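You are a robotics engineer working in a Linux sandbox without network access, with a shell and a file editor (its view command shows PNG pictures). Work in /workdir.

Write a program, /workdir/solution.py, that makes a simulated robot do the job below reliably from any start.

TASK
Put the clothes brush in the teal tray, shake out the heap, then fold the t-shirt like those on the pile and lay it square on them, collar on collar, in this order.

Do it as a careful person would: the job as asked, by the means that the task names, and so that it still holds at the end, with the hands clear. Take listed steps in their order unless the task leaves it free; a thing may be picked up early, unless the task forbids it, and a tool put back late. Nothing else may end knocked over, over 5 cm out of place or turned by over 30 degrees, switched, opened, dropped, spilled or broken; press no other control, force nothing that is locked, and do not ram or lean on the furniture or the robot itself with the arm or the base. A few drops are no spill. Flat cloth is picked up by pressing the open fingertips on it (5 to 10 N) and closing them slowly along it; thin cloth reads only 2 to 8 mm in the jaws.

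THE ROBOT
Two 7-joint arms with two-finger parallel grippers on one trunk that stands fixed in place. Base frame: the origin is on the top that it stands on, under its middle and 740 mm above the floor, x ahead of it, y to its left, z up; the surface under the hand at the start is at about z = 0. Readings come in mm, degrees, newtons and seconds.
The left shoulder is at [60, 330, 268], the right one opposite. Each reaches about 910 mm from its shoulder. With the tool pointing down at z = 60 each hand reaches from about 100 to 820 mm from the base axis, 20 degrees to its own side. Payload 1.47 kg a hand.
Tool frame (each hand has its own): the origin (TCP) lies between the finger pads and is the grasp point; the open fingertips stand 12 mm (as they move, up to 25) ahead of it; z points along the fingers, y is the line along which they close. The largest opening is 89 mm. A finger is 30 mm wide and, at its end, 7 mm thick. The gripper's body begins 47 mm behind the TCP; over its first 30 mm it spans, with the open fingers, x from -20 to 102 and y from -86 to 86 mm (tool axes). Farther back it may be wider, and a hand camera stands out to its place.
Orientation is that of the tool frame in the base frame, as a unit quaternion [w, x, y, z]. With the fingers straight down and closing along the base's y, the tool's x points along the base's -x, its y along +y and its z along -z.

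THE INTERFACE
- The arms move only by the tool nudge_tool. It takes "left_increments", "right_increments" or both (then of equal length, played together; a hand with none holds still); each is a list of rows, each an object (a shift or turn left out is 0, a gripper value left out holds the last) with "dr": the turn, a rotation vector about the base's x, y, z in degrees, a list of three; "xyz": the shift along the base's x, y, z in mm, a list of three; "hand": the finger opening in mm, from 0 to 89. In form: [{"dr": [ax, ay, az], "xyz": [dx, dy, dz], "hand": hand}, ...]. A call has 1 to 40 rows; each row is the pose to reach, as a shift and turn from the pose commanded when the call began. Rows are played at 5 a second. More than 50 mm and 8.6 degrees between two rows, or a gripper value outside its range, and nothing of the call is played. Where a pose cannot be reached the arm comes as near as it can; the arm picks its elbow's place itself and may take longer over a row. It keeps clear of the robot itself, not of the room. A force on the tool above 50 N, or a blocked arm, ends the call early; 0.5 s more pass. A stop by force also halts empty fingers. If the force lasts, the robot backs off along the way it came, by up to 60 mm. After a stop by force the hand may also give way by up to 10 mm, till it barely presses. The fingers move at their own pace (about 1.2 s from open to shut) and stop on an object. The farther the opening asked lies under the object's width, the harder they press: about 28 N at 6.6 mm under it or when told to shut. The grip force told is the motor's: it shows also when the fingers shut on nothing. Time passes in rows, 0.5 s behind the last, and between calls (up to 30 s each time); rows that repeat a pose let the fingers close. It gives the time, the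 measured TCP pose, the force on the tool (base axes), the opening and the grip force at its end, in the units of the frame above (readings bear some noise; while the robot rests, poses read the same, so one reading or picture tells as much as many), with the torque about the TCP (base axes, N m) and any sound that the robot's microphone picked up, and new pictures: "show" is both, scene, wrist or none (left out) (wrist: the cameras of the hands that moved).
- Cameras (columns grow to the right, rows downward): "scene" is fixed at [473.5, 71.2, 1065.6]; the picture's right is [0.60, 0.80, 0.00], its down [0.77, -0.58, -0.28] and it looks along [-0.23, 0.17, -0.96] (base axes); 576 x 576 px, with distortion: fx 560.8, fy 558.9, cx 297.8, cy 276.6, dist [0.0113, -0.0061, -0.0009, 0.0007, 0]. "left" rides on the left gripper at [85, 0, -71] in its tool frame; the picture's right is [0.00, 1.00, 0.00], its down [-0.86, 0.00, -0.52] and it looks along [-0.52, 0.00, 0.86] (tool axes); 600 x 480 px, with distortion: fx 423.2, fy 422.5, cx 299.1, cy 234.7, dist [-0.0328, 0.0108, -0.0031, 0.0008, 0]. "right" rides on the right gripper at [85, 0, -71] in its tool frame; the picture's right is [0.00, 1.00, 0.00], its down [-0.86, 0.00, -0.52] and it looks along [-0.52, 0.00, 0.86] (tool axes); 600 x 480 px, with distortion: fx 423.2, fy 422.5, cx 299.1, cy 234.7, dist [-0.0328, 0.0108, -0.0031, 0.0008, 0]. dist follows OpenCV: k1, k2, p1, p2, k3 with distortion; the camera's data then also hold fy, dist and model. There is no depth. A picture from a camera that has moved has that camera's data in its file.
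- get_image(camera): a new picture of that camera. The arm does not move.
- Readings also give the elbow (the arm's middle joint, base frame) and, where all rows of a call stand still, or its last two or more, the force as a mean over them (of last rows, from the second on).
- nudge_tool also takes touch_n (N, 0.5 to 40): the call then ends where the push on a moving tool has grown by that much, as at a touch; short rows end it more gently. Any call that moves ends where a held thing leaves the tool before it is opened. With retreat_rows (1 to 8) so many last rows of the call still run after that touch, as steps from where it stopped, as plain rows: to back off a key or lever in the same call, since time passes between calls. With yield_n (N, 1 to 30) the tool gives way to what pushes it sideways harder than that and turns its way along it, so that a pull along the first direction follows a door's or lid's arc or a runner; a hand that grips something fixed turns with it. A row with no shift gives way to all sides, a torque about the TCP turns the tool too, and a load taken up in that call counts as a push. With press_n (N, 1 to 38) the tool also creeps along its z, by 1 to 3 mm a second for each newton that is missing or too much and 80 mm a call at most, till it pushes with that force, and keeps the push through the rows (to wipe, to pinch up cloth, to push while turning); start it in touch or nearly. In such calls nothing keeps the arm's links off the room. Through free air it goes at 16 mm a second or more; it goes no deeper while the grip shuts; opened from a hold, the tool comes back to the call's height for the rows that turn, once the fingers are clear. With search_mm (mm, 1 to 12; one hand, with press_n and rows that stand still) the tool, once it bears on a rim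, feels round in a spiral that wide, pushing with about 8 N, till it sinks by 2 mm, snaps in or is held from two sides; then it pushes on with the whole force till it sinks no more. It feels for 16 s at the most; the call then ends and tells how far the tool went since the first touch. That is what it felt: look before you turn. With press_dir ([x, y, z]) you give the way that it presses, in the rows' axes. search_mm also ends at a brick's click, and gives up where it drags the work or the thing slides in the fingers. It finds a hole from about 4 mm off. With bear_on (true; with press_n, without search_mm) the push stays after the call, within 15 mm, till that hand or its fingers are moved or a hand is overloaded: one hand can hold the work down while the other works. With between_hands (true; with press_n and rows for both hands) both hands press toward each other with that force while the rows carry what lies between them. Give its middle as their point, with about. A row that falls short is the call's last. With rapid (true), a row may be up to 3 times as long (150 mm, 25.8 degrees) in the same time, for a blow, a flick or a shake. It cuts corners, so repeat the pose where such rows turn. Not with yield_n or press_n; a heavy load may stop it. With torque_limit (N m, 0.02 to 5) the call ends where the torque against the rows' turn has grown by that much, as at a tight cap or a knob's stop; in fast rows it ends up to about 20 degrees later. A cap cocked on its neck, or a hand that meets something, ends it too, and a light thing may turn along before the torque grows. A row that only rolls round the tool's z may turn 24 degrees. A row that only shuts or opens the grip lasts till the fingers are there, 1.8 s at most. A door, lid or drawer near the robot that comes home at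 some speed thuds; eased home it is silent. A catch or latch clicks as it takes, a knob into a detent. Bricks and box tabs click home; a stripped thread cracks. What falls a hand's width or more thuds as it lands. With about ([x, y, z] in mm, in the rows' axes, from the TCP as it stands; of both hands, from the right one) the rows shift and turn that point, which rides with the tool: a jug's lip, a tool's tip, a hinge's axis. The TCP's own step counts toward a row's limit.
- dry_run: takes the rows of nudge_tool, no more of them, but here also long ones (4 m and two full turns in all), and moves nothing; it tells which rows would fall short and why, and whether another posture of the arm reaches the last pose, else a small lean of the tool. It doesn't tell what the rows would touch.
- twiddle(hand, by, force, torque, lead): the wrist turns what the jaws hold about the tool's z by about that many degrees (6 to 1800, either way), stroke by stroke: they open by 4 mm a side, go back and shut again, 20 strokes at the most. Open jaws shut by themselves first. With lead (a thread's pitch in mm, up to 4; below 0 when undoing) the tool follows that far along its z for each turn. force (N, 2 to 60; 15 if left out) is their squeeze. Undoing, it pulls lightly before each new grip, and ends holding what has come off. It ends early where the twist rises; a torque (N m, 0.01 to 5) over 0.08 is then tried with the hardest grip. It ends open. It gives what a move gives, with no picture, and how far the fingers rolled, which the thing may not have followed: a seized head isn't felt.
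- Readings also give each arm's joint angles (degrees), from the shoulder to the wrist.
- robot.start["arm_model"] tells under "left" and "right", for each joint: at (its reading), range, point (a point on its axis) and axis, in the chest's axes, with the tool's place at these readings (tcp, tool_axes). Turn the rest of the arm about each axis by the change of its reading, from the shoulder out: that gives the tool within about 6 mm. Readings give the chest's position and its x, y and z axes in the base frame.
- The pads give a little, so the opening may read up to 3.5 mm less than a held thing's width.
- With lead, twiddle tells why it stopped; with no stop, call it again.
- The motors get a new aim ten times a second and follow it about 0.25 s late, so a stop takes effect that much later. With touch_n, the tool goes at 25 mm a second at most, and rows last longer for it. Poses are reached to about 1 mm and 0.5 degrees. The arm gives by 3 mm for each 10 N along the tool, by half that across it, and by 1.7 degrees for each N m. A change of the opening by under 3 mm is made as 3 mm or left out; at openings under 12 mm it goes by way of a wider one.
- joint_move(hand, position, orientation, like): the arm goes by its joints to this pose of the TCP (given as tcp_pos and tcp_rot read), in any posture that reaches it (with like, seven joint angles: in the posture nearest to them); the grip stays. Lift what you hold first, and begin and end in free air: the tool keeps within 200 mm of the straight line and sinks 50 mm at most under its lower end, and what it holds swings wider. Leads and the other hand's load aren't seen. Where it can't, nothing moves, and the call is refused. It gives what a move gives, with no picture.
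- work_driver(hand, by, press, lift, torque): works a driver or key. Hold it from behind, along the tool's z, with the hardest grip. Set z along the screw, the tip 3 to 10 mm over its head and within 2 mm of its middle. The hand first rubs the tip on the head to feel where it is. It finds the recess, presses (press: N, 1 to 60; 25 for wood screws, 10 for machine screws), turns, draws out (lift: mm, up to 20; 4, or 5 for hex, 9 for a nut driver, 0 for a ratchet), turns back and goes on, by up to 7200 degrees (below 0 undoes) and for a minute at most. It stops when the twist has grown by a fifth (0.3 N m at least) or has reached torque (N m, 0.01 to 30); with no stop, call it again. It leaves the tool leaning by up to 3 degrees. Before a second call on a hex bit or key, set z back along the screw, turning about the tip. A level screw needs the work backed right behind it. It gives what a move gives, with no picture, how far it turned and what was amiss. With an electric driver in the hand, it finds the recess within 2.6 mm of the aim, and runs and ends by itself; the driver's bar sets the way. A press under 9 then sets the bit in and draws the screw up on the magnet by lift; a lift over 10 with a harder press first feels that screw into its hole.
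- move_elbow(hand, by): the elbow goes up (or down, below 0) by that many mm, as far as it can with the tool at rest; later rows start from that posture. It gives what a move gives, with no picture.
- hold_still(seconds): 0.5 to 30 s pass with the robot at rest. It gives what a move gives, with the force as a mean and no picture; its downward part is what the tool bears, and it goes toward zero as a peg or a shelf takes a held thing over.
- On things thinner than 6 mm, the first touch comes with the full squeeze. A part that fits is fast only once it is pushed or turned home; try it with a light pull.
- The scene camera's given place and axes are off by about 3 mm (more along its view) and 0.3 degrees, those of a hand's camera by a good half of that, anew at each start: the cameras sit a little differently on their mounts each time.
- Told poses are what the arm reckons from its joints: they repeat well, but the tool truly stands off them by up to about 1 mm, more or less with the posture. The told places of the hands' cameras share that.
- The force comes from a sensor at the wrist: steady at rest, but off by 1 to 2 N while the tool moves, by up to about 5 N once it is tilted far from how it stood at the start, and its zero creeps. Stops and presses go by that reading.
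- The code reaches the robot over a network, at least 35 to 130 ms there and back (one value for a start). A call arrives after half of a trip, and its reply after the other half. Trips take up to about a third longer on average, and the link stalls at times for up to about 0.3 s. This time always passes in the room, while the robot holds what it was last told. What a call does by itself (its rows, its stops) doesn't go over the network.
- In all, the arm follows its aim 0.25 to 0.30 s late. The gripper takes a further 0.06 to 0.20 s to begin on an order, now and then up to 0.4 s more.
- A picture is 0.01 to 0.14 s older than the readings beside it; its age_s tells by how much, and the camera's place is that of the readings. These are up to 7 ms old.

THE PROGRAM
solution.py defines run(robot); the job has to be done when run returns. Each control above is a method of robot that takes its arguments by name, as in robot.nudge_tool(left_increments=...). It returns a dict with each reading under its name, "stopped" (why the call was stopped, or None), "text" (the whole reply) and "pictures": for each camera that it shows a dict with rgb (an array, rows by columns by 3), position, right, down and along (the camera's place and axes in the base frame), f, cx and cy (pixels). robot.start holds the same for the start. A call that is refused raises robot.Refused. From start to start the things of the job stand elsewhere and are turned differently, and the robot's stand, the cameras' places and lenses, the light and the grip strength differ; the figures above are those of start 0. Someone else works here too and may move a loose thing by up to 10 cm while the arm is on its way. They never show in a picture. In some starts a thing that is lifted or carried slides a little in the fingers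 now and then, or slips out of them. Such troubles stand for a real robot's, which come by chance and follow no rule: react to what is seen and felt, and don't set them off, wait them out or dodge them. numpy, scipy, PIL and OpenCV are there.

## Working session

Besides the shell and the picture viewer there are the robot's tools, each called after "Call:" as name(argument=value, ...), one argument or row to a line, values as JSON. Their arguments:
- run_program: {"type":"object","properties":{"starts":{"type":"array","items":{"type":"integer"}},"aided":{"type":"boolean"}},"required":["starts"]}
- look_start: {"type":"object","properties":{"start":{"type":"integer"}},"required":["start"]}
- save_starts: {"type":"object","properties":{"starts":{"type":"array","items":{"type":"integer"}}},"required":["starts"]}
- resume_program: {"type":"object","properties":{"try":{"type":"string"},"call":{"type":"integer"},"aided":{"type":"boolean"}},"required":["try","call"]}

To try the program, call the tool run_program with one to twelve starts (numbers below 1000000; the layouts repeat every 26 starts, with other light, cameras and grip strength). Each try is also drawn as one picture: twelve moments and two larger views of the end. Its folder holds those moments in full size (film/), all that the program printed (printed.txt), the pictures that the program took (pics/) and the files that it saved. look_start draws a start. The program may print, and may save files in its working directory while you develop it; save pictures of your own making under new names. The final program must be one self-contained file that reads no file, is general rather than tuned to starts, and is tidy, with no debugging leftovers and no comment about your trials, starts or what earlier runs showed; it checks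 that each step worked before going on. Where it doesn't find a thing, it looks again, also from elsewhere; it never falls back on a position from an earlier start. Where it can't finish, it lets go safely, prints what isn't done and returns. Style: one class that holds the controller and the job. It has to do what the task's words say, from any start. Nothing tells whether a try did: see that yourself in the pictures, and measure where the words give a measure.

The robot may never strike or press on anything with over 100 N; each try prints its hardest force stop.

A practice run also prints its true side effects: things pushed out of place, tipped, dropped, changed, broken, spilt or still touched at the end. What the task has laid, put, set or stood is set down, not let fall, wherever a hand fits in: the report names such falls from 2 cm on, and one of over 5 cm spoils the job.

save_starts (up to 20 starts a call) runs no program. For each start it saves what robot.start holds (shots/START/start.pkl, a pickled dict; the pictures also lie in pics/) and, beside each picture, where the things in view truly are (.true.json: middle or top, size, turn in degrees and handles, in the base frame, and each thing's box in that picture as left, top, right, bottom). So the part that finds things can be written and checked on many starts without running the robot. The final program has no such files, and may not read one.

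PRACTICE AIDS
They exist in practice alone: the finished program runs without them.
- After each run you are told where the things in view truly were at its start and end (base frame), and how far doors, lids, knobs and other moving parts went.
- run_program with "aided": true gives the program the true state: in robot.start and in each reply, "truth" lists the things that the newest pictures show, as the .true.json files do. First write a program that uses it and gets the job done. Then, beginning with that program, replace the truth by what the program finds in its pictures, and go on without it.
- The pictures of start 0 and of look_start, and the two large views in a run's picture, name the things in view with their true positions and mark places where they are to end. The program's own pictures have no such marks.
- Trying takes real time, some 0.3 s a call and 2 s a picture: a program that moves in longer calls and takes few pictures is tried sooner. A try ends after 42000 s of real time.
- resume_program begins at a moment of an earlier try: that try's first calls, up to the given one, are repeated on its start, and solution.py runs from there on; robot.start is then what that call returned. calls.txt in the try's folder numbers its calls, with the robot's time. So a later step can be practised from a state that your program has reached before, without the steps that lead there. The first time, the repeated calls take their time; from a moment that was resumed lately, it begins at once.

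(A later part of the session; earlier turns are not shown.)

```bash
cd /workdir; cat src/a_head.py src/b_see.py
```

```text
"""Put the brush in its tray, shake out the t-shirt, fold it and lay it on the pile.

Lengths are in mm and angles in degrees, in the base frame. All seeing is done in top views: the
hand cameras' pictures, projected on a level plane and scaled so that the bare table reads white.
"""
import contextlib
import itertools
import re

import cv2
import numpy as np
from scipy.ndimage import map_coordinates
from scipy.spatial.transform import Rotation

HANDS = ("left", "right")
OTHER = {"left": "right", "right": "left"}
SIDE = {"left": 1, "right": -1}
SHOULDER = {"left": np.array([60.0, 330.0, 268.0]), "right": np.array([60.0, -330.0, 268.0])}
OUTWARD = {"left": -90, "right": -270}                  # yaws that put each camera on its own side
ASIDE = {"left": (370, 420), "right": (370, -420)}      # where a hand waits

TIP = 24.5                          # the fingertips stand this far ahead of the TCP
PILE_TOP = 50

CELL = 2.0                          # size of a top view's pixel
CORNER = np.array([40.0, -440.0])   # place of a top view's first pixel
GRID = np.stack(np.meshgrid(np.arange(40, 680, CELL), np.arange(-440, 820, CELL)), -1)

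# The flat shirt, as (up from the hem, to the left of its middle line).
HEM_CORNER, ARMPIT, CUFF, SHOULDER_END = np.array([(0, 172), (282, 176), (360, 270), (435, 149.0)])
MIRROR = np.array([1, -1])
HALF = np.array([(0, 0), HEM_CORNER, ARMPIT, (268, 208), CUFF, SHOULDER_END, (470, 68), (482, 56), (465, 25)])
SHIRT = np.vstack([HALF, HALF[::-1] * MIRROR])
PRINT = np.array([(272, -20), (272, 20), (300, 29), (340, 20), (382, 0), (340, -20), (300, -29)])
SEAMS = [np.array(seam) * (1, side) for side in (1, -1) for seam in (
    [(18, 0), (18, 165)], [ARMPIT, (320, 150), (370, 143), SHOULDER_END], [(465, 72), (450, 45), (446, 0)])]
HEM_LINE, SIDE_LINE = np.array([(50, 172), HEM_CORNER, (0, 0)]), np.array([(20, 172), (260, 176)])
SHOULDER_LINE, CUFF_LINE = np.array([(420, 173), SHOULDER_END, (455, 103)]), np.array([(330, 250), CUFF, (378, 241)])
LOWER_BODY = np.array([(150, 174), HEM_CORNER, HEM_CORNER * MIRROR, (150, -174)])
COLLAR_LINE, COLLAR = np.array([SHOULDER_END, (465, 80)]), 476
SHIRT_AREA = 172000.0


# ---------------------------------------------------------------- geometry

def unit(v):
    return np.asarray(v, float) / max(np.linalg.norm(v), 1e-9)


def left_of(v):
    """The vector turned by a quarter turn, anticlockwise."""
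    return np.array([-v[1], v[0]])


def heading(v):
    return np.degrees(np.arctan2(v[1], v[0]))


def direction(angle):
    return np.array([np.cos(np.radians(angle)), np.sin(np.radians(angle))])


def wrap(angle, period=360):
    return (angle + period / 2) % period - period / 2


def tilt(lean):
    """The turn that swings a downward tool toward the level vector lean, by its length."""
    return Rotation.from_rotvec([lean[1], -lean[0], 0], degrees=True)


def attitude(yaw, lean):
    return tilt(lean) * Rotation.from_euler("yz", [180, yaw], degrees=True)


def bearing(hand, point):
    return heading(np.asarray(point[:2]) - SHOULDER[hand][:2])


def lean_to_reach(hand, point):
    """The least lean with which the hand gets to a point far from or close to its shoulder."""
    offset = np.asarray(point, float) - SHOULDER[hand]
    radius = np.hypot(*offset[:2])
    if radius < 220:
        return unit(offset[:2]) * (radius - 220) / 4.7
    angles = np.radians(np.arange(0, 91))
    along = radius * np.sin(angles) - offset[2] * np.cos(angles) - 247 - TIP
    across = np.abs(radius * np.cos(angles) + offset[2] * np.sin(angles)) - 76
    wrist = np.hypot(along, across)
    return unit(offset[:2]) * (np.argmax(wrist < 615) if wrist.min() < 615 else wrist.argmin())


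def level_line(hand, point, wish):
    """The closing line nearest to wish on which both fingertips touch, however the hand must lean."""
    lean = lean_to_reach(hand, np.r_[point, 0])
    lines = (direction(heading(wish) + turn) for turn in sorted(range(-90, 91, 3), key=abs))
    return next(line for line in lines if abs(line @ lean) < 4)


def choose_yaws(points, closings, turn=0.0, ends=None, beside=None):
    """Yaws for closing along these lines that suit the wrists and keep the cameras apart.

    The hands go on to the points ends, turning by turn on the way; beside is where an idle hand is.
    """
    ends = ends or points

    def cost(yaws):
        twists = [abs(yaws[h] + t - bearing(h, p[h]) + 180) for h in points
                  for p, t in ((points, 0), (ends, turn))]
        total = sum(twist + 20 * max(0, twist - 165) for twist in twists)
        if len(points) == 2:
            left, right = ([points[h] - k * direction(yaws[h]) for k in (0, 85)] for h in HANDS)
            gap = min(np.linalg.norm(a - b) for a in left for b in right)
            total += 100 * max(0, 125 - gap)
        elif beside is not None:
            total += sum(100 * max(0, 140 - np.linalg.norm(points[h] - 85 * direction(yaws[h]) - beside))
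                         for h in points)
        return total

    options = [wrap(heading(closings[h]) - 90, 180) + np.arange(-540, 181, 180) for h in points]
    return min((dict(zip(points, yaws)) for yaws in itertools.product(*options)), key=cost)


def each(hands=HANDS, step=70, hold=0, **goal):
    """A leg with the same goal for these hands; a value may also be given per hand, as a dict."""
    leg = {h: {k: v[h] if isinstance(v, dict) else v for k, v in goal.items()} for h in hands}
    return {**leg, "step": step, "hold": hold}


def pair(middle, angle, span):
    """Places of two hands, span apart about middle; angle points from the right to the left."""
    return {h: np.asarray(middle) + SIDE[h] * span / 2 * direction(angle) for h in HANDS}


def assignments(ends):
    """The ways to give an edge's two ends to the hands without crossing the arms."""
    ways = sorted((dict(zip(HANDS, order)) for order in (ends, ends[::-1])),
                  key=lambda way: way["right"][1] - way["left"][1])
    return [way for way in ways if abs(wrap(heading(way["left"] - way["right"]) - 90)) < 112
            and all(140 < np.linalg.norm(way[h] - SHOULDER[h][:2]) < 790
                    and np.linalg.norm(way[h] - SHOULDER[OTHER[h]][:2]) > 185 for h in HANDS)]


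def airing_place(angle):
    """Where two hands hold the shirt up: toward the nearer hand's side, to keep the arms apart."""
    return np.array([400, -20 - 80 * np.cos(np.radians(angle))])


# ---------------------------------------------------------------- seeing

def project(picture, points):
    """Columns and rows at which the picture shows these points."""
    rays = points - np.asarray(picture["position"], float)
    depth = np.maximum(rays @ np.asarray(picture["along"]), 1e-3)
    x = np.clip(rays @ np.asarray(picture["right"]) / depth, -2, 2)
    y = np.clip(rays @ np.asarray(picture["down"]) / depth, -2, 2)
    k1, k2, p1, p2, k3 = picture.get("dist", [0] * 5)
    r2 = x * x + y * y
    gain = 1 + r2 * (k1 + r2 * (k2 + r2 * k3))
    u = picture["f"] * (x * gain + 2 * p1 * x * y + p2 * (r2 + 2 * x * x)) + picture["cx"]
    v = picture.get("fy", picture["f"]) * (y * gain + p1 * (r2 + 2 * y * y) + 2 * p2 * x * y)
    return np.where(r2 < 2, u, -1), v + picture["cy"]


def top_view(pictures, height):
    """Log colours of the plane at this height, relative to the table; NaN where it is unseen."""
    points = np.dstack([GRID, np.full(GRID.shape[:2], height)])
    view = np.full(points.shape, np.nan, np.float32)
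    nearest = np.full(GRID.shape[:2], np.inf)
    for picture in pictures:
        rows, columns = picture["rgb"].shape[:2]
        u, v = project(picture, points)
        seen = (u > 1) & (u < columns - 2) & (v > 1) & (v < rows - 2)
        seen &= (v < 0.6 * rows) | (abs(u - columns / 2) < columns / 6)   # above or between fingers
        colours = np.log(4 + cv2.remap(np.asarray(picture["rgb"], np.float32), u.astype(np.float32),
                                       v.astype(np.float32), cv2.INTER_LINEAR))
        red, yellow = hues(colours)
        table = seen & (GRID[..., 0] < 590) & (abs(red + 0.05) < 0.14) & (abs(yellow - 0.08) < 0.18)
        colours -= np.median(colours[table], 0) if table.sum() > 200 else (4.55, 4.6, 4.53)
        distance = np.linalg.norm(GRID - picture["position"][:2], axis=-1)
        better = seen & (distance < nearest)
        view[better], nearest[better] = colours[better], distance[better]
    return view


def hues(view):
    """How much redder than green, and how much greener than blue, each pixel is."""
    smooth = cv2.GaussianBlur(view, (3, 3), 0)
    return smooth[..., 0] - smooth[..., 1], smooth[..., 1] - smooth[..., 2]


def morph(mask, operation, size):
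    kernel = cv2.getStructuringElement(cv2.MORPH_ELLIPSE, (int(size / CELL) | 1,) * 2)
    return cv2.morphologyEx(mask.astype(np.uint8), operation, kernel) > 0


def blobs(mask):
    """The mask's connected parts with their holes filled, the largest first."""
    contours = cv2.findContours(mask.astype(np.uint8), cv2.RETR_EXTERNAL, cv2.CHAIN_APPROX_NONE)[0]
    return [cv2.drawContours(np.zeros(mask.shape, np.uint8), [c], 0, 1, -1) > 0
            for c in sorted(contours, key=cv2.contourArea, reverse=True)[:6]]


def print_mask(view):
    red, yellow = hues(view)
    purple = (red > 0.1) & (yellow < 0.05) & (view[..., 1] < -0.3) & (GRID[..., 0] < 595)
    return morph(purple, cv2.MORPH_OPEN, 6)


def table_edge(view):
    """How far ahead the table ends."""
    bare = np.nan_to_num(view[..., 2], nan=-9) > -0.4
    ends = GRID[0, -1 - bare[:, ::-1].argmax(1), 0]
    ends = ends[bare.any(1) & (ends > 560) & (ends < 650)]
    return np.median(ends) if len(ends) else 560


def cloth_mask(view, pale=True):
    """Orange cloth with its print. Pale takes in what daylight bleaches, but also wood on the table."""
    red, yellow = hues(view)
    orange = (red > 0.3) & (red + yellow > 0.68)
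    if pale:
        on_table = (GRID[..., 0] < table_edge(view) - 6) & (GRID[..., 1] > -365)
        orange |= (red > 0.22) & (red + yellow > 0.42) & on_table
    orange = morph(orange, cv2.MORPH_OPEN, 6)
    printed = morph(print_mask(view), cv2.MORPH_DILATE, 10) & morph(orange, cv2.MORPH_CLOSE, 90)
    return morph(orange | printed, cv2.MORPH_CLOSE, 6)


def brush_mask(view):
    red, yellow = hues(view)
    wood = (red > 0.08) & (red < 0.38) & (yellow > 0.16) & (yellow < 0.55)
    return morph(wood & (GRID[..., 0] < 606), cv2.MORPH_OPEN, 14)


def tray_mask(view):
    red, yellow = hues(view)
    return morph((red < -0.35) & (yellow < 0.04), cv2.MORPH_OPEN, 6)


def sample(image, points):
    """The image's values at these places of the plane."""
    cells = (np.asarray(points) - CORNER) / CELL
    return map_coordinates(image.astype(np.float32), [cells[..., 1], cells[..., 0]], order=1)


def rectangle(mask):
    """The smallest rectangle round a mask: middle, long axis, length and width."""
    box = cv2.boxPoints(cv2.minAreaRect(GRID[mask].astype(np.float32))).astype(float)
    short, long = sorted((box[1] - box[0], box[2] - box[1]), key=np.linalg.norm)
    return {"middle": box.mean(0), "axis": unit(long), "length": np.linalg.norm(long) + CELL,
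            "width": np.linalg.norm(short) + CELL}


def find_rectangle(mask, lengths, widths):
    """The largest well filled part of the mask with a length and a width in these ranges."""
    for blob in blobs(mask):
        box = rectangle(blob)
        if (lengths[0] < box["length"] < lengths[1] and widths[0] < box["width"] < widths[1]
                and blob.sum() * CELL ** 2 > 0.7 * box["length"] * box["width"]):
            return box
    return None


def see_brush(pictures, base=0):
    return find_rectangle(brush_mask(top_view(pictures, base + 28)), (92, 135), (24, 54))


def see_tray(pictures):
    return find_rectangle(tray_mask(top_view(pictures, 18)), (148, 180), (64, 92))


def lies_in(brush, tray):
    if not brush:
        return False
    along, across = abs(in_frame((tray["middle"], tray["axis"]), brush["middle"]))
    return along < 28 and across < 22 and abs(brush["axis"] @ tray["axis"]) > 0.94


def print_middle(view, mask):
    """The middle of the picture printed on this cloth; NaN if none shows."""
    parts = blobs(print_mask(view) & mask)
    return GRID[parts[0]].mean(0) if parts and parts[0].sum() > 300 else np.full(2, np.nan)


def see_pile(pictures):
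    """The pile's rectangle, with its axis pointing from the collar to the fold, and its print's place."""
    mask = morph(cloth_mask(top_view(pictures, PILE_TOP - 8), False) & (GRID[..., 1] > 230), cv2.MORPH_OPEN, 30)
    pile = find_rectangle(mask, (205, 290), (185, 260))
    if pile:
        if abs(pile["axis"][1]) > abs(pile["axis"][0]):
            pile.update(axis=left_of(pile["axis"]), length=pile["width"], width=pile["length"])
        pile["axis"] = pile["axis"] * np.sign(pile["axis"][0])
        pile.update(frame=(pile["middle"], pile["axis"]), print=print_middle(top_view(pictures, PILE_TOP), mask))
    return pile


def outline(mask):
    """The mask's edge, anticlockwise, as points 3 mm apart."""
    contours = cv2.findContours(mask.astype(np.uint8), cv2.RETR_EXTERNAL, cv2.CHAIN_APPROX_NONE)[0]
    contour = max(contours, key=len)
    points = CORNER + CELL * contour[::1 if cv2.contourArea(contour, True) > 0 else -1, 0]
    points = np.mean([np.roll(points, k, 0) for k in (-1, 0, 1)], 0)
    points = np.vstack([points, points[:1]])
    way = np.r_[0, np.cumsum(np.linalg.norm(np.diff(points, axis=0), axis=1))]
    return np.stack([np.interp(np.arange(0, way[-1], 3), way, points[:, k]) for k in (0, 1)], 1)


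def free_corner(mask):
    """The corner of the cloth that stands out most from it, if possible in the middle of the work place."""
    edge, cloth = outline(mask), GRID[mask]
    crowding = np.array([(np.linalg.norm(cloth - point, axis=1) < 60).sum() for point in edge])
    handy = (abs(edge[:, 0] - 380) < 205) & (abs(edge[:, 1]) < 270)
    return edge[np.argmin(crowding + len(cloth) * ~handy)]


def grip_point(mask, point, radius=32):
    """A place on the table just inside the cloth at this point of its edge."""
    cloth = GRID[mask & (GRID[..., 0] < 598)]
    nearest = cloth[np.linalg.norm(cloth - point, axis=1).argmin()]
    return cloth[np.linalg.norm(cloth - nearest, axis=1) < radius].mean(0)


def in_frame(frame, points):
    """Points as (up the shirt from its hem, to the left of its middle line)."""
    origin, up = frame
    return (np.asarray(points) - origin) @ np.array([up, left_of(up)]).T


def from_frame(frame, along, across):
    origin, up = frame
    return origin + np.multiply.outer(along, up) + np.multiply.outer(across, left_of(up))


def profile(cloth, axis, stations, half=6):
    """The cloth's lowest and highest other coordinate at these stations of one axis."""
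    slices = [cloth[abs(cloth[:, axis] - station) < half, 1 - axis] for station in stations]
    return np.array([(s.min(), s.max()) if len(s) else (np.nan, np.nan) for s in slices])


def outermost(mask, frame, side, low, high):
    """The point of the cloth that lies farthest to one side, between two heights of the shirt."""
    cloth = in_frame(frame, GRID[mask])
    return from_frame(frame, *cloth[(side * cloth[:, 1] + 1000 * (cloth[:, 0] > low) * (cloth[:, 0] < high)).argmax()])


def creases(view, mask):
    """The strength of dark lines, seams and folds, on the cloth."""
    shade = cv2.GaussianBlur(np.nan_to_num(view[..., :2].mean(-1)), (0, 0), 0.8)
    valleys = cv2.morphologyEx(shade, cv2.MORPH_BLACKHAT, np.ones((7, 7), np.uint8))
    return valleys * morph(mask & ~morph(print_mask(view), cv2.MORPH_DILATE, 12), cv2.MORPH_ERODE, 12)


def match_shirt(view, mask):
    """The frame in which a flat shirt best explains the cloth's outline, seams and print."""
    step = 3
    clues = [mask, ~mask, morph(mask, cv2.MORPH_GRADIENT, 6) & (GRID[..., 0] < table_edge(view)),
             print_mask(view) & mask, np.clip(creases(view, mask) - 0.05, 0, 0.1)]
    clues = [cv2.blur(clue.astype(np.float32), (step, step))[:400:step, ::step] for clue in clues]

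    def drawn(frame, lines, blur=0.0):
        image = np.zeros((121, 121), np.float32)
        lines = [np.round(16 * (from_frame(frame, *line.T) / (step * CELL) + 60)).astype(np.int32) for line in lines]
        if blur:
            return cv2.GaussianBlur(cv2.polylines(image, lines, False, 1, shift=4), (0, 0), blur)
        return cv2.fillPoly(image, lines, 1, shift=4)

    def fit(angle):
        frame = (-270 * direction(angle), direction(angle))
        whole, body = drawn(frame, [SHIRT]), drawn(frame, [np.clip(SHIRT, (0, -172), (500, 172))])
        weights = [whole, -0.1 * whole - 0.2 * body, 18 * drawn(frame, [SHIRT], 1.2),
                   25 * drawn(frame, [PRINT]), 120 * drawn(frame, SEAMS, 1.0)]
        score = sum(cv2.filter2D(clue, -1, weight, borderType=cv2.BORDER_CONSTANT)
                    for clue, weight in zip(clues, weights))
        row, column = np.unravel_index(score.argmax(), score.shape)
        return score.max(), angle, (GRID[row * step, column * step] + frame[0], frame[1])

    rough = sorted(map(fit, range(0, 360, 6)), key=lambda found: -found[0])[:3]
    fine = (fit(found[1] + turn) for found in rough for turn in (-3, -1.5, 0, 1.5, 3))
    return refine(mask, max(fine, key=lambda found: found[0])[2])


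def dotted(line):
    """Points about 8 mm apart along a line."""
    return np.vstack([np.linspace(a, b, int(np.linalg.norm(b - a) / 8) + 2) for a, b in zip(line, line[1:])])


def refine(mask, frame, line=SHIRT, capture=9):
    """The frame, shifted and turned to fit a line of the flat shirt to the outline near it."""
    edge, model = outline(mask), dotted(line)
    for limit in np.maximum(capture - 2 * np.arange(30), 9):
        gaps = np.linalg.norm(from_frame(frame, *model.T)[:, None] - edge, axis=-1)
        near = (gaps.min(1) < limit) & (edge[gaps.argmin(1), 0] < 600)
        if near.sum() < 50:
            break
        ours, seen = model[near], edge[gaps.argmin(1)[near]]
        spread = (ours - ours.mean(0)).T @ (seen - seen.mean(0))
        up = unit([spread[0, 0] + spread[1, 1], spread[0, 1] - spread[1, 0]])
        frame = (from_frame((seen.mean(0), up), *-ours.mean(0)), up)
    return frame


def misfit(mask, frame, lines, sides=(1, -1)):
    """How far the cloth's outline lies, nearly everywhere, from these lines of the flat shirt's."""
    edge = outline(mask)
    dots = [from_frame(frame, *(dotted(line) * (1, side)).T) for line in lines for side in sides]
    dots = [np.minimum(points, (max(edge[:, 0].max(), 600), np.inf)) for points in dots]   # cloth may hang over
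    return max(np.percentile(np.linalg.norm(points[:, None] - edge, axis=-1).min(1), 90) for points in dots)


def clear_edges(mask, frame):
    """The shirt's edges that two hands could hold: how doubtful each is, its name and its ends."""
    def ends(where, *points):
        return [from_frame(where, *point + 12 * unit(point - (240, 0))) for point in points]

    skewed = refine(mask, frame, LOWER_BODY, 45)
    edges = [(2 * misfit(mask, where, [HEM_LINE]) + extra, "hem", ends(where, HEM_CORNER, HEM_CORNER * MIRROR))
             for where, extra in ((frame, -16), (skewed, -4))]
    edges.append((8 + misfit(mask, frame, [SHOULDER_LINE]), "shoulders",
                  ends(frame, SHOULDER_END, SHOULDER_END * MIRROR)))
    for side in (1, -1):
        for doubt, line, end in ((35, CUFF_LINE, CUFF), (45, SHOULDER_LINE, SHOULDER_END)):
            edges.append((doubt + misfit(mask, frame, [SIDE_LINE, line], [side]), "side",
                          ends(frame, HEM_CORNER * (1, side), end * (1, side))))
    return edges


def shows_front(view, mask, frame):
    along, across = np.moveaxis(in_frame(frame, GRID), -1, 0)
    return (print_mask(view) & mask & (abs(along - 320) < 75) & (abs(across) < 50)).sum() > 40


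def creased(view, mask, frame, low, high, half):
    """The percentage of creases in this part of the cloth."""
    along, across = np.moveaxis(in_frame(frame, GRID), -1, 0)
    part = (along > low) & (along < high) & (abs(across) < half)
    return 100 * (creases(view, mask)[part] > 0.15).sum() / max(part.sum(), 1)


def lies_open(view, mask, frame, patience):
    """Whether the shirt lies flat and straight before the robot, hem first, with its sleeves beside it."""
    return (frame[1][0] > 0.985 and -50 < frame[0][1] < 25
            and misfit(mask, frame, [HEM_LINE, SIDE_LINE]) < 15 * patience
            and misfit(mask, frame, [COLLAR_LINE]) < 20 * patience
            and min(sleeve_reach(mask, frame, side) for side in (1, -1)) > 235 - 40 * patience
            and creased(view, mask, frame, 30, 430, 135) < 1.2 * patience
            and creased(view, mask, frame, 0, 80, 172) < 2 * patience)


def sleeve_reach(mask, frame, side):
    return side * in_frame(frame, outermost(mask, frame, side, 280, 440))[1]


def turned_cuffs(view, mask, frame):
    """For each hand on whose side the cuff is turned back: whether it shows on top of the sleeve."""
    along, across = np.moveaxis(in_frame(frame, GRID), -1, 0)
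    lines, band = creases(view, mask) > 0.07, morph(mask, cv2.MORPH_ERODE, 20) & (abs(along - 345) < 35)
    sleeves = {h: band & (SIDE[h] * across > 162) for h in HANDS if sleeve_reach(mask, frame, SIDE[h]) < 242}
    return {h: lines[sleeve].sum() > 0.09 * sleeve.sum() for h, sleeve in sleeves.items()}
```

```bash
cd /workdir; sed -n 1,340p src/c_job.py
```

```text
# ---------------------------------------------------------------- the robot and its job

class ShirtFolder:
    """Moves the arms and does the job. A step that fails raises RuntimeError."""

    ROWS = 12                         # the most rows in one call
    ROUNDS = 16                       # the most regrasps to get the shirt open
    ATTEMPTS = 4                      # how often the folding is begun at the most
    LAST_CALL = 700                   # the folding is not begun anew after so many seconds

    def __init__(self, robot):
        self.robot = robot
        self.reading = robot.start
        self.aim = {h: self.pose(h) for h in HANDS}
        self.unloaded = {h: np.zeros(3) for h in HANDS}
        self.pile = None
        self.shaken = False
        self.stacked = False          # whether the shirt has been taken over the pile
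        self.leeway = 0               # mm added to the limits of the checks; grows with each attempt

    def note(self, *words):
        pass

    # ------------------------------------------------------------ moving

    def pose(self, hand):
        """The measured pose, in the form of an aim: x, y, z of the fingertips, yaw, lean x, lean y."""
        w, x, y, z = self.reading[hand + "_tcp_rot"]
        turn = Rotation.from_quat([x, y, z, w])
        fingers = turn.apply([0, 0, 1.0])
        tips = self.reading[hand + "_tcp_pos"] + TIP * fingers
        lean = unit(fingers[:2]) * np.degrees(np.arctan2(np.hypot(*fingers[:2]), -fingers[2]))
        yaw = heading((tilt(lean).inv() * turn).apply([-1.0, 0, 0]))
        middle = bearing(hand, tips) - 180
        return np.r_[tips, middle + wrap(yaw - middle), lean]

    def force(self, hand):
        return np.array(self.reading[hand + "_force"]) - self.unloaded[hand]

    def holds_cloth(self, hand):
        return 1.2 < self.reading[hand + "_opening"] < 24

    def path(self, legs, most_turn):
        """The rows of these legs: per hand that moves, a list of (aim, opening or None)."""
        hands = [h for h in HANDS if any(h in leg for leg in legs)]
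        now = {h: self.aim[h] for h in hands}
        rows = {h: [] for h in hands}
        for leg in legs:
            goals, count = {}, 1
            for hand in hands:
                wish, goal = leg.get(hand, {}), now[hand].copy()
                goal[:2] = wish.get("at", goal[:2])
                goal[2] = wish.get("z", goal[2])
                if "at" in wish or "z" in wish:
                    middle = bearing(hand, goal) - 180
                    goal[3] = np.clip(wish.get("yaw", goal[3]), middle - 170, middle + 170)
                    goal[4:] = lean_to_reach(hand, goal[:3]) + wish.get("lean", 0)
                change = goal - now[hand]
                count = max(count, np.linalg.norm(change[:3]) / leg.get("step", 70),
                            np.linalg.norm(change[3:]) / most_turn)
                goals[hand] = goal
            count = int(np.ceil(count))
            for hand in hands:
                way = np.linspace(now[hand], goals[hand], count + 1)[1:]
                rows[hand] += zip([*way, *[goals[hand]] * leg.get("hold", 0)],
                                  itertools.chain([leg.get(hand, {}).get("opening")], itertools.repeat(None)))
            now = goals
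        return rows

    def increments(self, hand, rows):
        """These rows as the robot takes them: shifts and turns of the TCP from the present aim."""
        start = attitude(self.aim[hand][3], self.aim[hand][4:])
        origin = self.aim[hand][:3] - start.apply([0, 0, TIP])
        increments, turn = [], np.zeros(3)
        for aim, opening in rows:
            goal = attitude(aim[3], aim[4:])
            least = (goal * start.inv()).as_rotvec(degrees=True)
            turn = min(least, least - 360 * unit(least), key=lambda way: np.linalg.norm(way - turn))
            increments.append({"xyz": (aim[:3] - goal.apply([0, 0, TIP]) - origin).tolist(), "dr": turn.tolist(),
                               **({} if opening is None else {"hand": float(opening)})})
        return increments

    def move(self, *legs, show="none", touch=None):
        """Play legs one after the other; with touch, return whether a touch ended them.

        A leg maps a hand to its goal (at, z, yaw, lean, opening; what is left out stays) and may
        give step (mm a row) and hold (rows to wait at its end).
        """
        rows = self.path(legs, 6 if touch else 18)
        options = {"touch_n": touch} if touch else {"rapid": True}
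        while left := min(map(len, rows.values()), default=0):
            count = int(np.ceil(left / np.ceil(left / self.ROWS)))
            options.update({h + "_increments": self.increments(h, rows[h][:count]) for h in rows})
            try:
                self.reading = self.robot.nudge_tool(show=show if count == left else "none", **options)
            except self.robot.Refused as refusal:
                self.reading = self.robot.hold_still(seconds=0.5)
                self.aim.update({h: self.pose(h) for h in rows})
                raise RuntimeError(f"a move was refused: {refusal}") from None
            short = re.search(r"out of reach.*?row (\d+)", self.reading["text"])
            count = np.clip(int(short[1]), 1, count) if short else count
            off = max(np.linalg.norm(self.pose(h)[:3] - rows[h][count - 1][0][:3]) for h in rows)
            ended = self.reading["stopped"] or (off > 30 and "out of reach")
            self.aim.update({h: self.pose(h) if ended or short else rows[h][count - 1][0] for h in rows})
            if ended and touch:
                return True
            if ended:
                raise RuntimeError(f"a move ended early: {ended}")
            rows = {h: rows[h][count:] for h in rows}
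        return False

    def can_reach(self, *legs):
        """Whether the arms could play these legs; nothing moves."""
        rows = self.path([{**leg, "step": 150, "hold": 0} for leg in legs], 30)
        reply = self.robot.dry_run(**{h + "_increments": self.increments(h, rows[h][:40]) for h in rows})
        return "fall short" not in reply["text"]

    def swing(self, hand, aim):
        """Take a hand to this aim by its joints, into the posture with the elbow straight up."""
        turn = attitude(aim[3], aim[4:])
        toward = -SIDE[hand] * bearing(hand, aim)
        posture = np.array([toward, -15, 0, 105, 0, 90, toward + SIDE[hand] * (aim[3] + 180)])
        with contextlib.suppress(self.robot.Refused):
            self.reading = self.robot.joint_move(hand=hand, position=(aim[:3] - turn.apply([0, 0, TIP])).tolist(),
                                                 orientation=np.roll(turn.as_quat(), 1).tolist(), like=posture.tolist())
        self.aim[hand] = self.pose(hand)

    def untwist(self, most=180):
        """Undo the twist that the upper arms gather as they move, unless it is more than most."""
        for hand in HANDS:
            twist = self.reading[hand + "_joint angles"][2]
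            if not -38 < twist < 56 and abs(twist) < most:
                self.swing(hand, self.aim[hand])
                self.note("swung", hand, twist, np.array(self.reading[hand + "_joint angles"]))

    def watch(self, places, z=490, yaws=OUTWARD, opening=89):
        """Take the hands' cameras to these places and return their pictures."""
        rise = {h: max(self.aim[h][2], 130) for h in places}
        self.move(each(places, 100, z=rise), each(places, 110, 2, at=places, z=z, yaw=yaws, opening=opening),
                  show="wrist")
        for hand in places:
            self.aim[hand] = self.pose(hand)
            self.unloaded[hand] = np.array(self.reading[hand + "_force"])
        return [self.reading["pictures"][h] for h in places]

    def stand_aside(self, hands):
        """Open these hands and take them to their own sides; by the joints, if the straight way is barred."""
        try:
            self.move(each(hands, 30, z={h: self.aim[h][2] + 8 for h in hands}, opening=60, hold=2))
            self.watch({h: ASIDE[h] for h in hands}, 380)
        except RuntimeError:
            for hand in hands * 2:
                self.swing(hand, np.r_[ASIDE[hand], 380, OUTWARD[hand], 0, 0])

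    # ------------------------------------------------------------ the brush

    def search(self, what, finder, order):
        """Look along the table from several places until finder finds the thing."""
        for x, y in itertools.product((400, 490, 310), order):
            found = finder(self.watch({"left" if y > 0 else "right": (x, y)}, 450))
            if found:
                return found
        raise RuntimeError(f"the {what} is nowhere to be seen")

    def support(self, point):
        """The height of what a thing at this point lies on."""
        along, across = abs(in_frame(self.pile["frame"], point))
        return PILE_TOP if along < self.pile["length"] / 2 and across < self.pile["width"] / 2 else 0

    def find_pile(self):
        self.pile = self.search("pile", see_pile, (545, 620, 470))

    def holds_brush(self):
        return 28 < self.reading["left_opening"] < 42

    def pick_brush(self):
        brush = self.search("brush", see_brush, (420, 270, 680, -300))
        base = self.support(brush["middle"])
        for z in (150, 125, 125):
            yaw = wrap(heading(brush["axis"]), 180) - 180
            closer = see_brush(self.watch({"left": brush["middle"]}, base + z, yaw, 70), base)
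            if not closer:
                raise RuntimeError("the brush has moved")
            brush, shift = closer, np.linalg.norm(closer["middle"] - brush["middle"])
            if shift < 12:
                break
        yaw = wrap(heading(brush["axis"]), 180) - 180
        self.move(each(["left"], at=brush["middle"], yaw=yaw, z=base + 85), each(["left"], 25, z=base + 42))
        if self.move(each(["left"], 10, z=base + 13), touch=5):
            raise RuntimeError("the fingers met something above the brush")
        self.move(each(["left"], opening=25))
        if not self.holds_brush():
            self.move(each(["left"], opening=60))
            raise RuntimeError("the brush is not in the fingers")
        self.move(each(["left"], 40, z=base + 110))

    def set_brush_down(self, tray):
        for _ in range(3):
            yaw = wrap(heading(tray["axis"]), 180) - 180
            beside = tray["middle"] - 45 * direction(yaw) + 125 * left_of(direction(yaw))
            tray = see_tray(self.watch({"left": beside}, 230, yaw, None)) or tray
            yaw = wrap(heading(tray["axis"]), 180) - 180
            self.move(each(["left"], at=tray["middle"], yaw=yaw, z=100), each(["left"], 25, z=46))
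            self.move(each(["left"], 8, z=17.5), touch=5)
            if self.aim["left"][2] < 25:
                break
        self.move(each(["left"], opening=46), each(["left"], 30, z=60))

    def put_brush_away(self):
        self.watch({"right": (370, -300)})
        self.find_pile()
        tray = None
        for _ in range(12):
            try:
                if not (tray and self.holds_brush()):
                    tray = self.search("tray", see_tray, (680, 760, 590))
                    if lies_in(see_brush([self.reading["pictures"]["left"]], 4), tray):
                        return
                    self.pick_brush()
                self.set_brush_down(tray)
            except RuntimeError as trouble:
                self.note("trouble", trouble)
        raise RuntimeError("the brush is not in the tray")

    # ------------------------------------------------------------ handling cloth

    def look(self):
        """A top view of the work place and the shirt's mask in it."""
        for x in (370, 440, 300):
            view = top_view(self.watch({"left": (x, 260), "right": (x, -300)}), 5)
            self.untwist()
            parts = blobs(cloth_mask(view) & (GRID[..., 1] < self.pile["middle"][1] - 140))
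            if parts and parts[0].sum() * CELL ** 2 > 0.06 * SHIRT_AREA:
                return view, parts[0]
        raise RuntimeError("the t-shirt is nowhere to be seen")

    def feel_down(self, hands, force, floor):
        """Lower these hands until they touch; return the heights at which they press with this force."""
        for _ in range(6):
            loose = [h for h in hands if self.force(h)[2] < 2 and self.aim[h][2] > floor]
            if loose:
                self.move(each(loose, z={h: self.aim[h][2] - 3.5 for h in loose}))
        self.note("pressed")
        return {h: self.aim[h][2] + np.clip(0.3 * (self.force(h)[2] - force), -1.5, 8) for h in hands}

    @staticmethod
    def approach(held, lines, yaws, top=3, opening=40):
        """The legs that set the open fingers on cloth this high, one of them on the point held."""
        middles = {h: held[h] - opening / 2 * lines[h] for h in held}
        return [each(held, 100, at=middles, z=top + 110, yaw=yaws, opening=opening),
                each(held, 40, z=top + 32), each(held, 16, z=top), each(held, z=top - 3)]

    def pinch(self, held, lines, yaws, top=3, opening=40):
        """Pinch flat cloth: both fingertips press on it, then one slides up to the other along the line."""
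        for _ in range(2):
            self.move(*self.approach(held, lines, yaws, top, opening))
            heights = self.feel_down(held, 5, top - 20)
            self.move(each(held, z=heights), each(held, 7.5, 2, at=held, opening=0))
            self.note("pinched")
            held = {h: held[h] + 10 * lines[h] for h in held if not self.holds_cloth(h)}
            if not held:
                return
        raise RuntimeError("the fingers caught no cloth")

    def pinch_corner(self, hand, point, outward, top=3):
        """Pinch a corner or a tail of the heap across its width, and lift it a little."""
        lines = {hand: level_line(hand, point, left_of(outward))}
        held = {hand: point + 22 * lines[hand]}
        self.pinch(held, lines, choose_yaws(held, lines, beside=self.aim[OTHER[hand]][:2]), top, 44)
        self.move(each([hand], 40, z=top + 110))
        self.check_hold([hand])

    def check_hold(self, hands=HANDS):
        if not all(map(self.holds_cloth, hands)):
            raise RuntimeError("the cloth is not in the fingers")

    def release(self, onward, hands=HANDS, stroke=45, rise=0):
        """Open the fingers while going onward, and stroke the cloth's edge flat with them."""
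        def leg(step, way, up, **more):
            return each(hands, step, at={h: self.aim[h][:2] + way * np.asarray(onward) for h in hands},
                        z={h: self.aim[h][2] + up for h in hands}, **more)

        self.check_hold(hands)
        self.move(leg(7, 20, 0, opening=40), leg(13, stroke, rise), leg(35, stroke, 65))

    def let_go(self):
        """Lay down on the mat whatever cloth the hands hold up, and take them out of the way."""
        holding = [h for h in HANDS if self.holds_cloth(h) and self.aim[h][2] > 45]
        self.stand_aside([h for h in HANDS if h not in holding])
        if holding:
            span = min(np.linalg.norm(self.aim["left"][:2] - self.aim["right"][:2]), 500) * (len(holding) - 1)
            with contextlib.suppress(RuntimeError):
                self.move(each(holding, z=480), each(holding, at=pair((480, -20), 90, span)),
                          each(holding, 50, at=pair((290, -20), 90, span), z=15))
            self.stand_aside(holding)

    # ------------------------------------------------------------ shaking out and spreading

    def hang_and_catch(self, hand):
        """Shake what one hand holds, trail it over the mat and pinch its far end with the other."""
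        other, side = OTHER[hand], SIDE[hand]
        self.move(each(z={h: max(self.aim[h][2], 200) for h in HANDS}, opening={hand: None, other: 89}),
                  {hand: dict(at=(390, -side * 60), z=640, yaw=OUTWARD[hand]), "step": 80,
                   other: dict(at=(370, -side * 440), z=380, yaw=OUTWARD[other])})
        shake = [each([hand], 140, 1, z=z) for z in (510, 640, 510, 640)]
        for size in (1, 0.55):        # what hangs short is trailed on a shorter and lower way
            self.move(*shake, each([hand], 50, at=(390, -20 - side * (430 * size - 300)), z=595 * size),
                      each([hand], 55, at=(390, -20 - side * (220 * size - 300)), z=350 * size),
                      {hand: dict(at=(390, -20 + side * 300), z=190 * size ** 2), "step": 55,
                       other: dict(at=(370, -20 - side * 230), z=395)}, show="wrist")
            self.check_hold([hand])
            holder = self.aim[hand][:2]
            view = top_view([self.reading["pictures"][other]], 6)
            parts = blobs(cloth_mask(view) & (side * GRID[..., 1] < side * holder[1] - 90))
            if parts:
                cloth = GRID[parts[0]]
                point = grip_point(parts[0], cloth[np.linalg.norm(cloth - holder, axis=1).argmax()])
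                self.note("tail", view, parts[0], [point])
                if np.linalg.norm(point - holder) > 200 * size ** 0.3:
                    return self.pinch_corner(other, point, point - holder)
            shake = [each([hand], z=330)]
        raise RuntimeError("no end of the t-shirt lies on the table")

    def shake_out(self, mask):
        """Lift the heap by a corner, shake it, work round to holding two far ends, and lay it down."""
        corner = free_corner(mask)
        hand, point = "right" if corner[1] < 120 else "left", grip_point(mask, corner)
        self.move(each([OTHER[hand]], 110, at=ASIDE[OTHER[hand]]))
        self.pinch_corner(hand, point, corner - point)
        self.hang_and_catch(hand)
        for holder in (OTHER[hand], hand, OTHER[hand]):
            self.hang_and_catch(holder)
            span = np.linalg.norm(self.aim["left"][:3] - self.aim["right"][:3])
            self.move(each(z=200), each(step=80, hold=1, at=pair(airing_place(90), 90, span), z=490))
            span = self.stretch(90, span)
            if span > 445:            # nearly the shirt's diagonal
                break
        self.lay(span)
```

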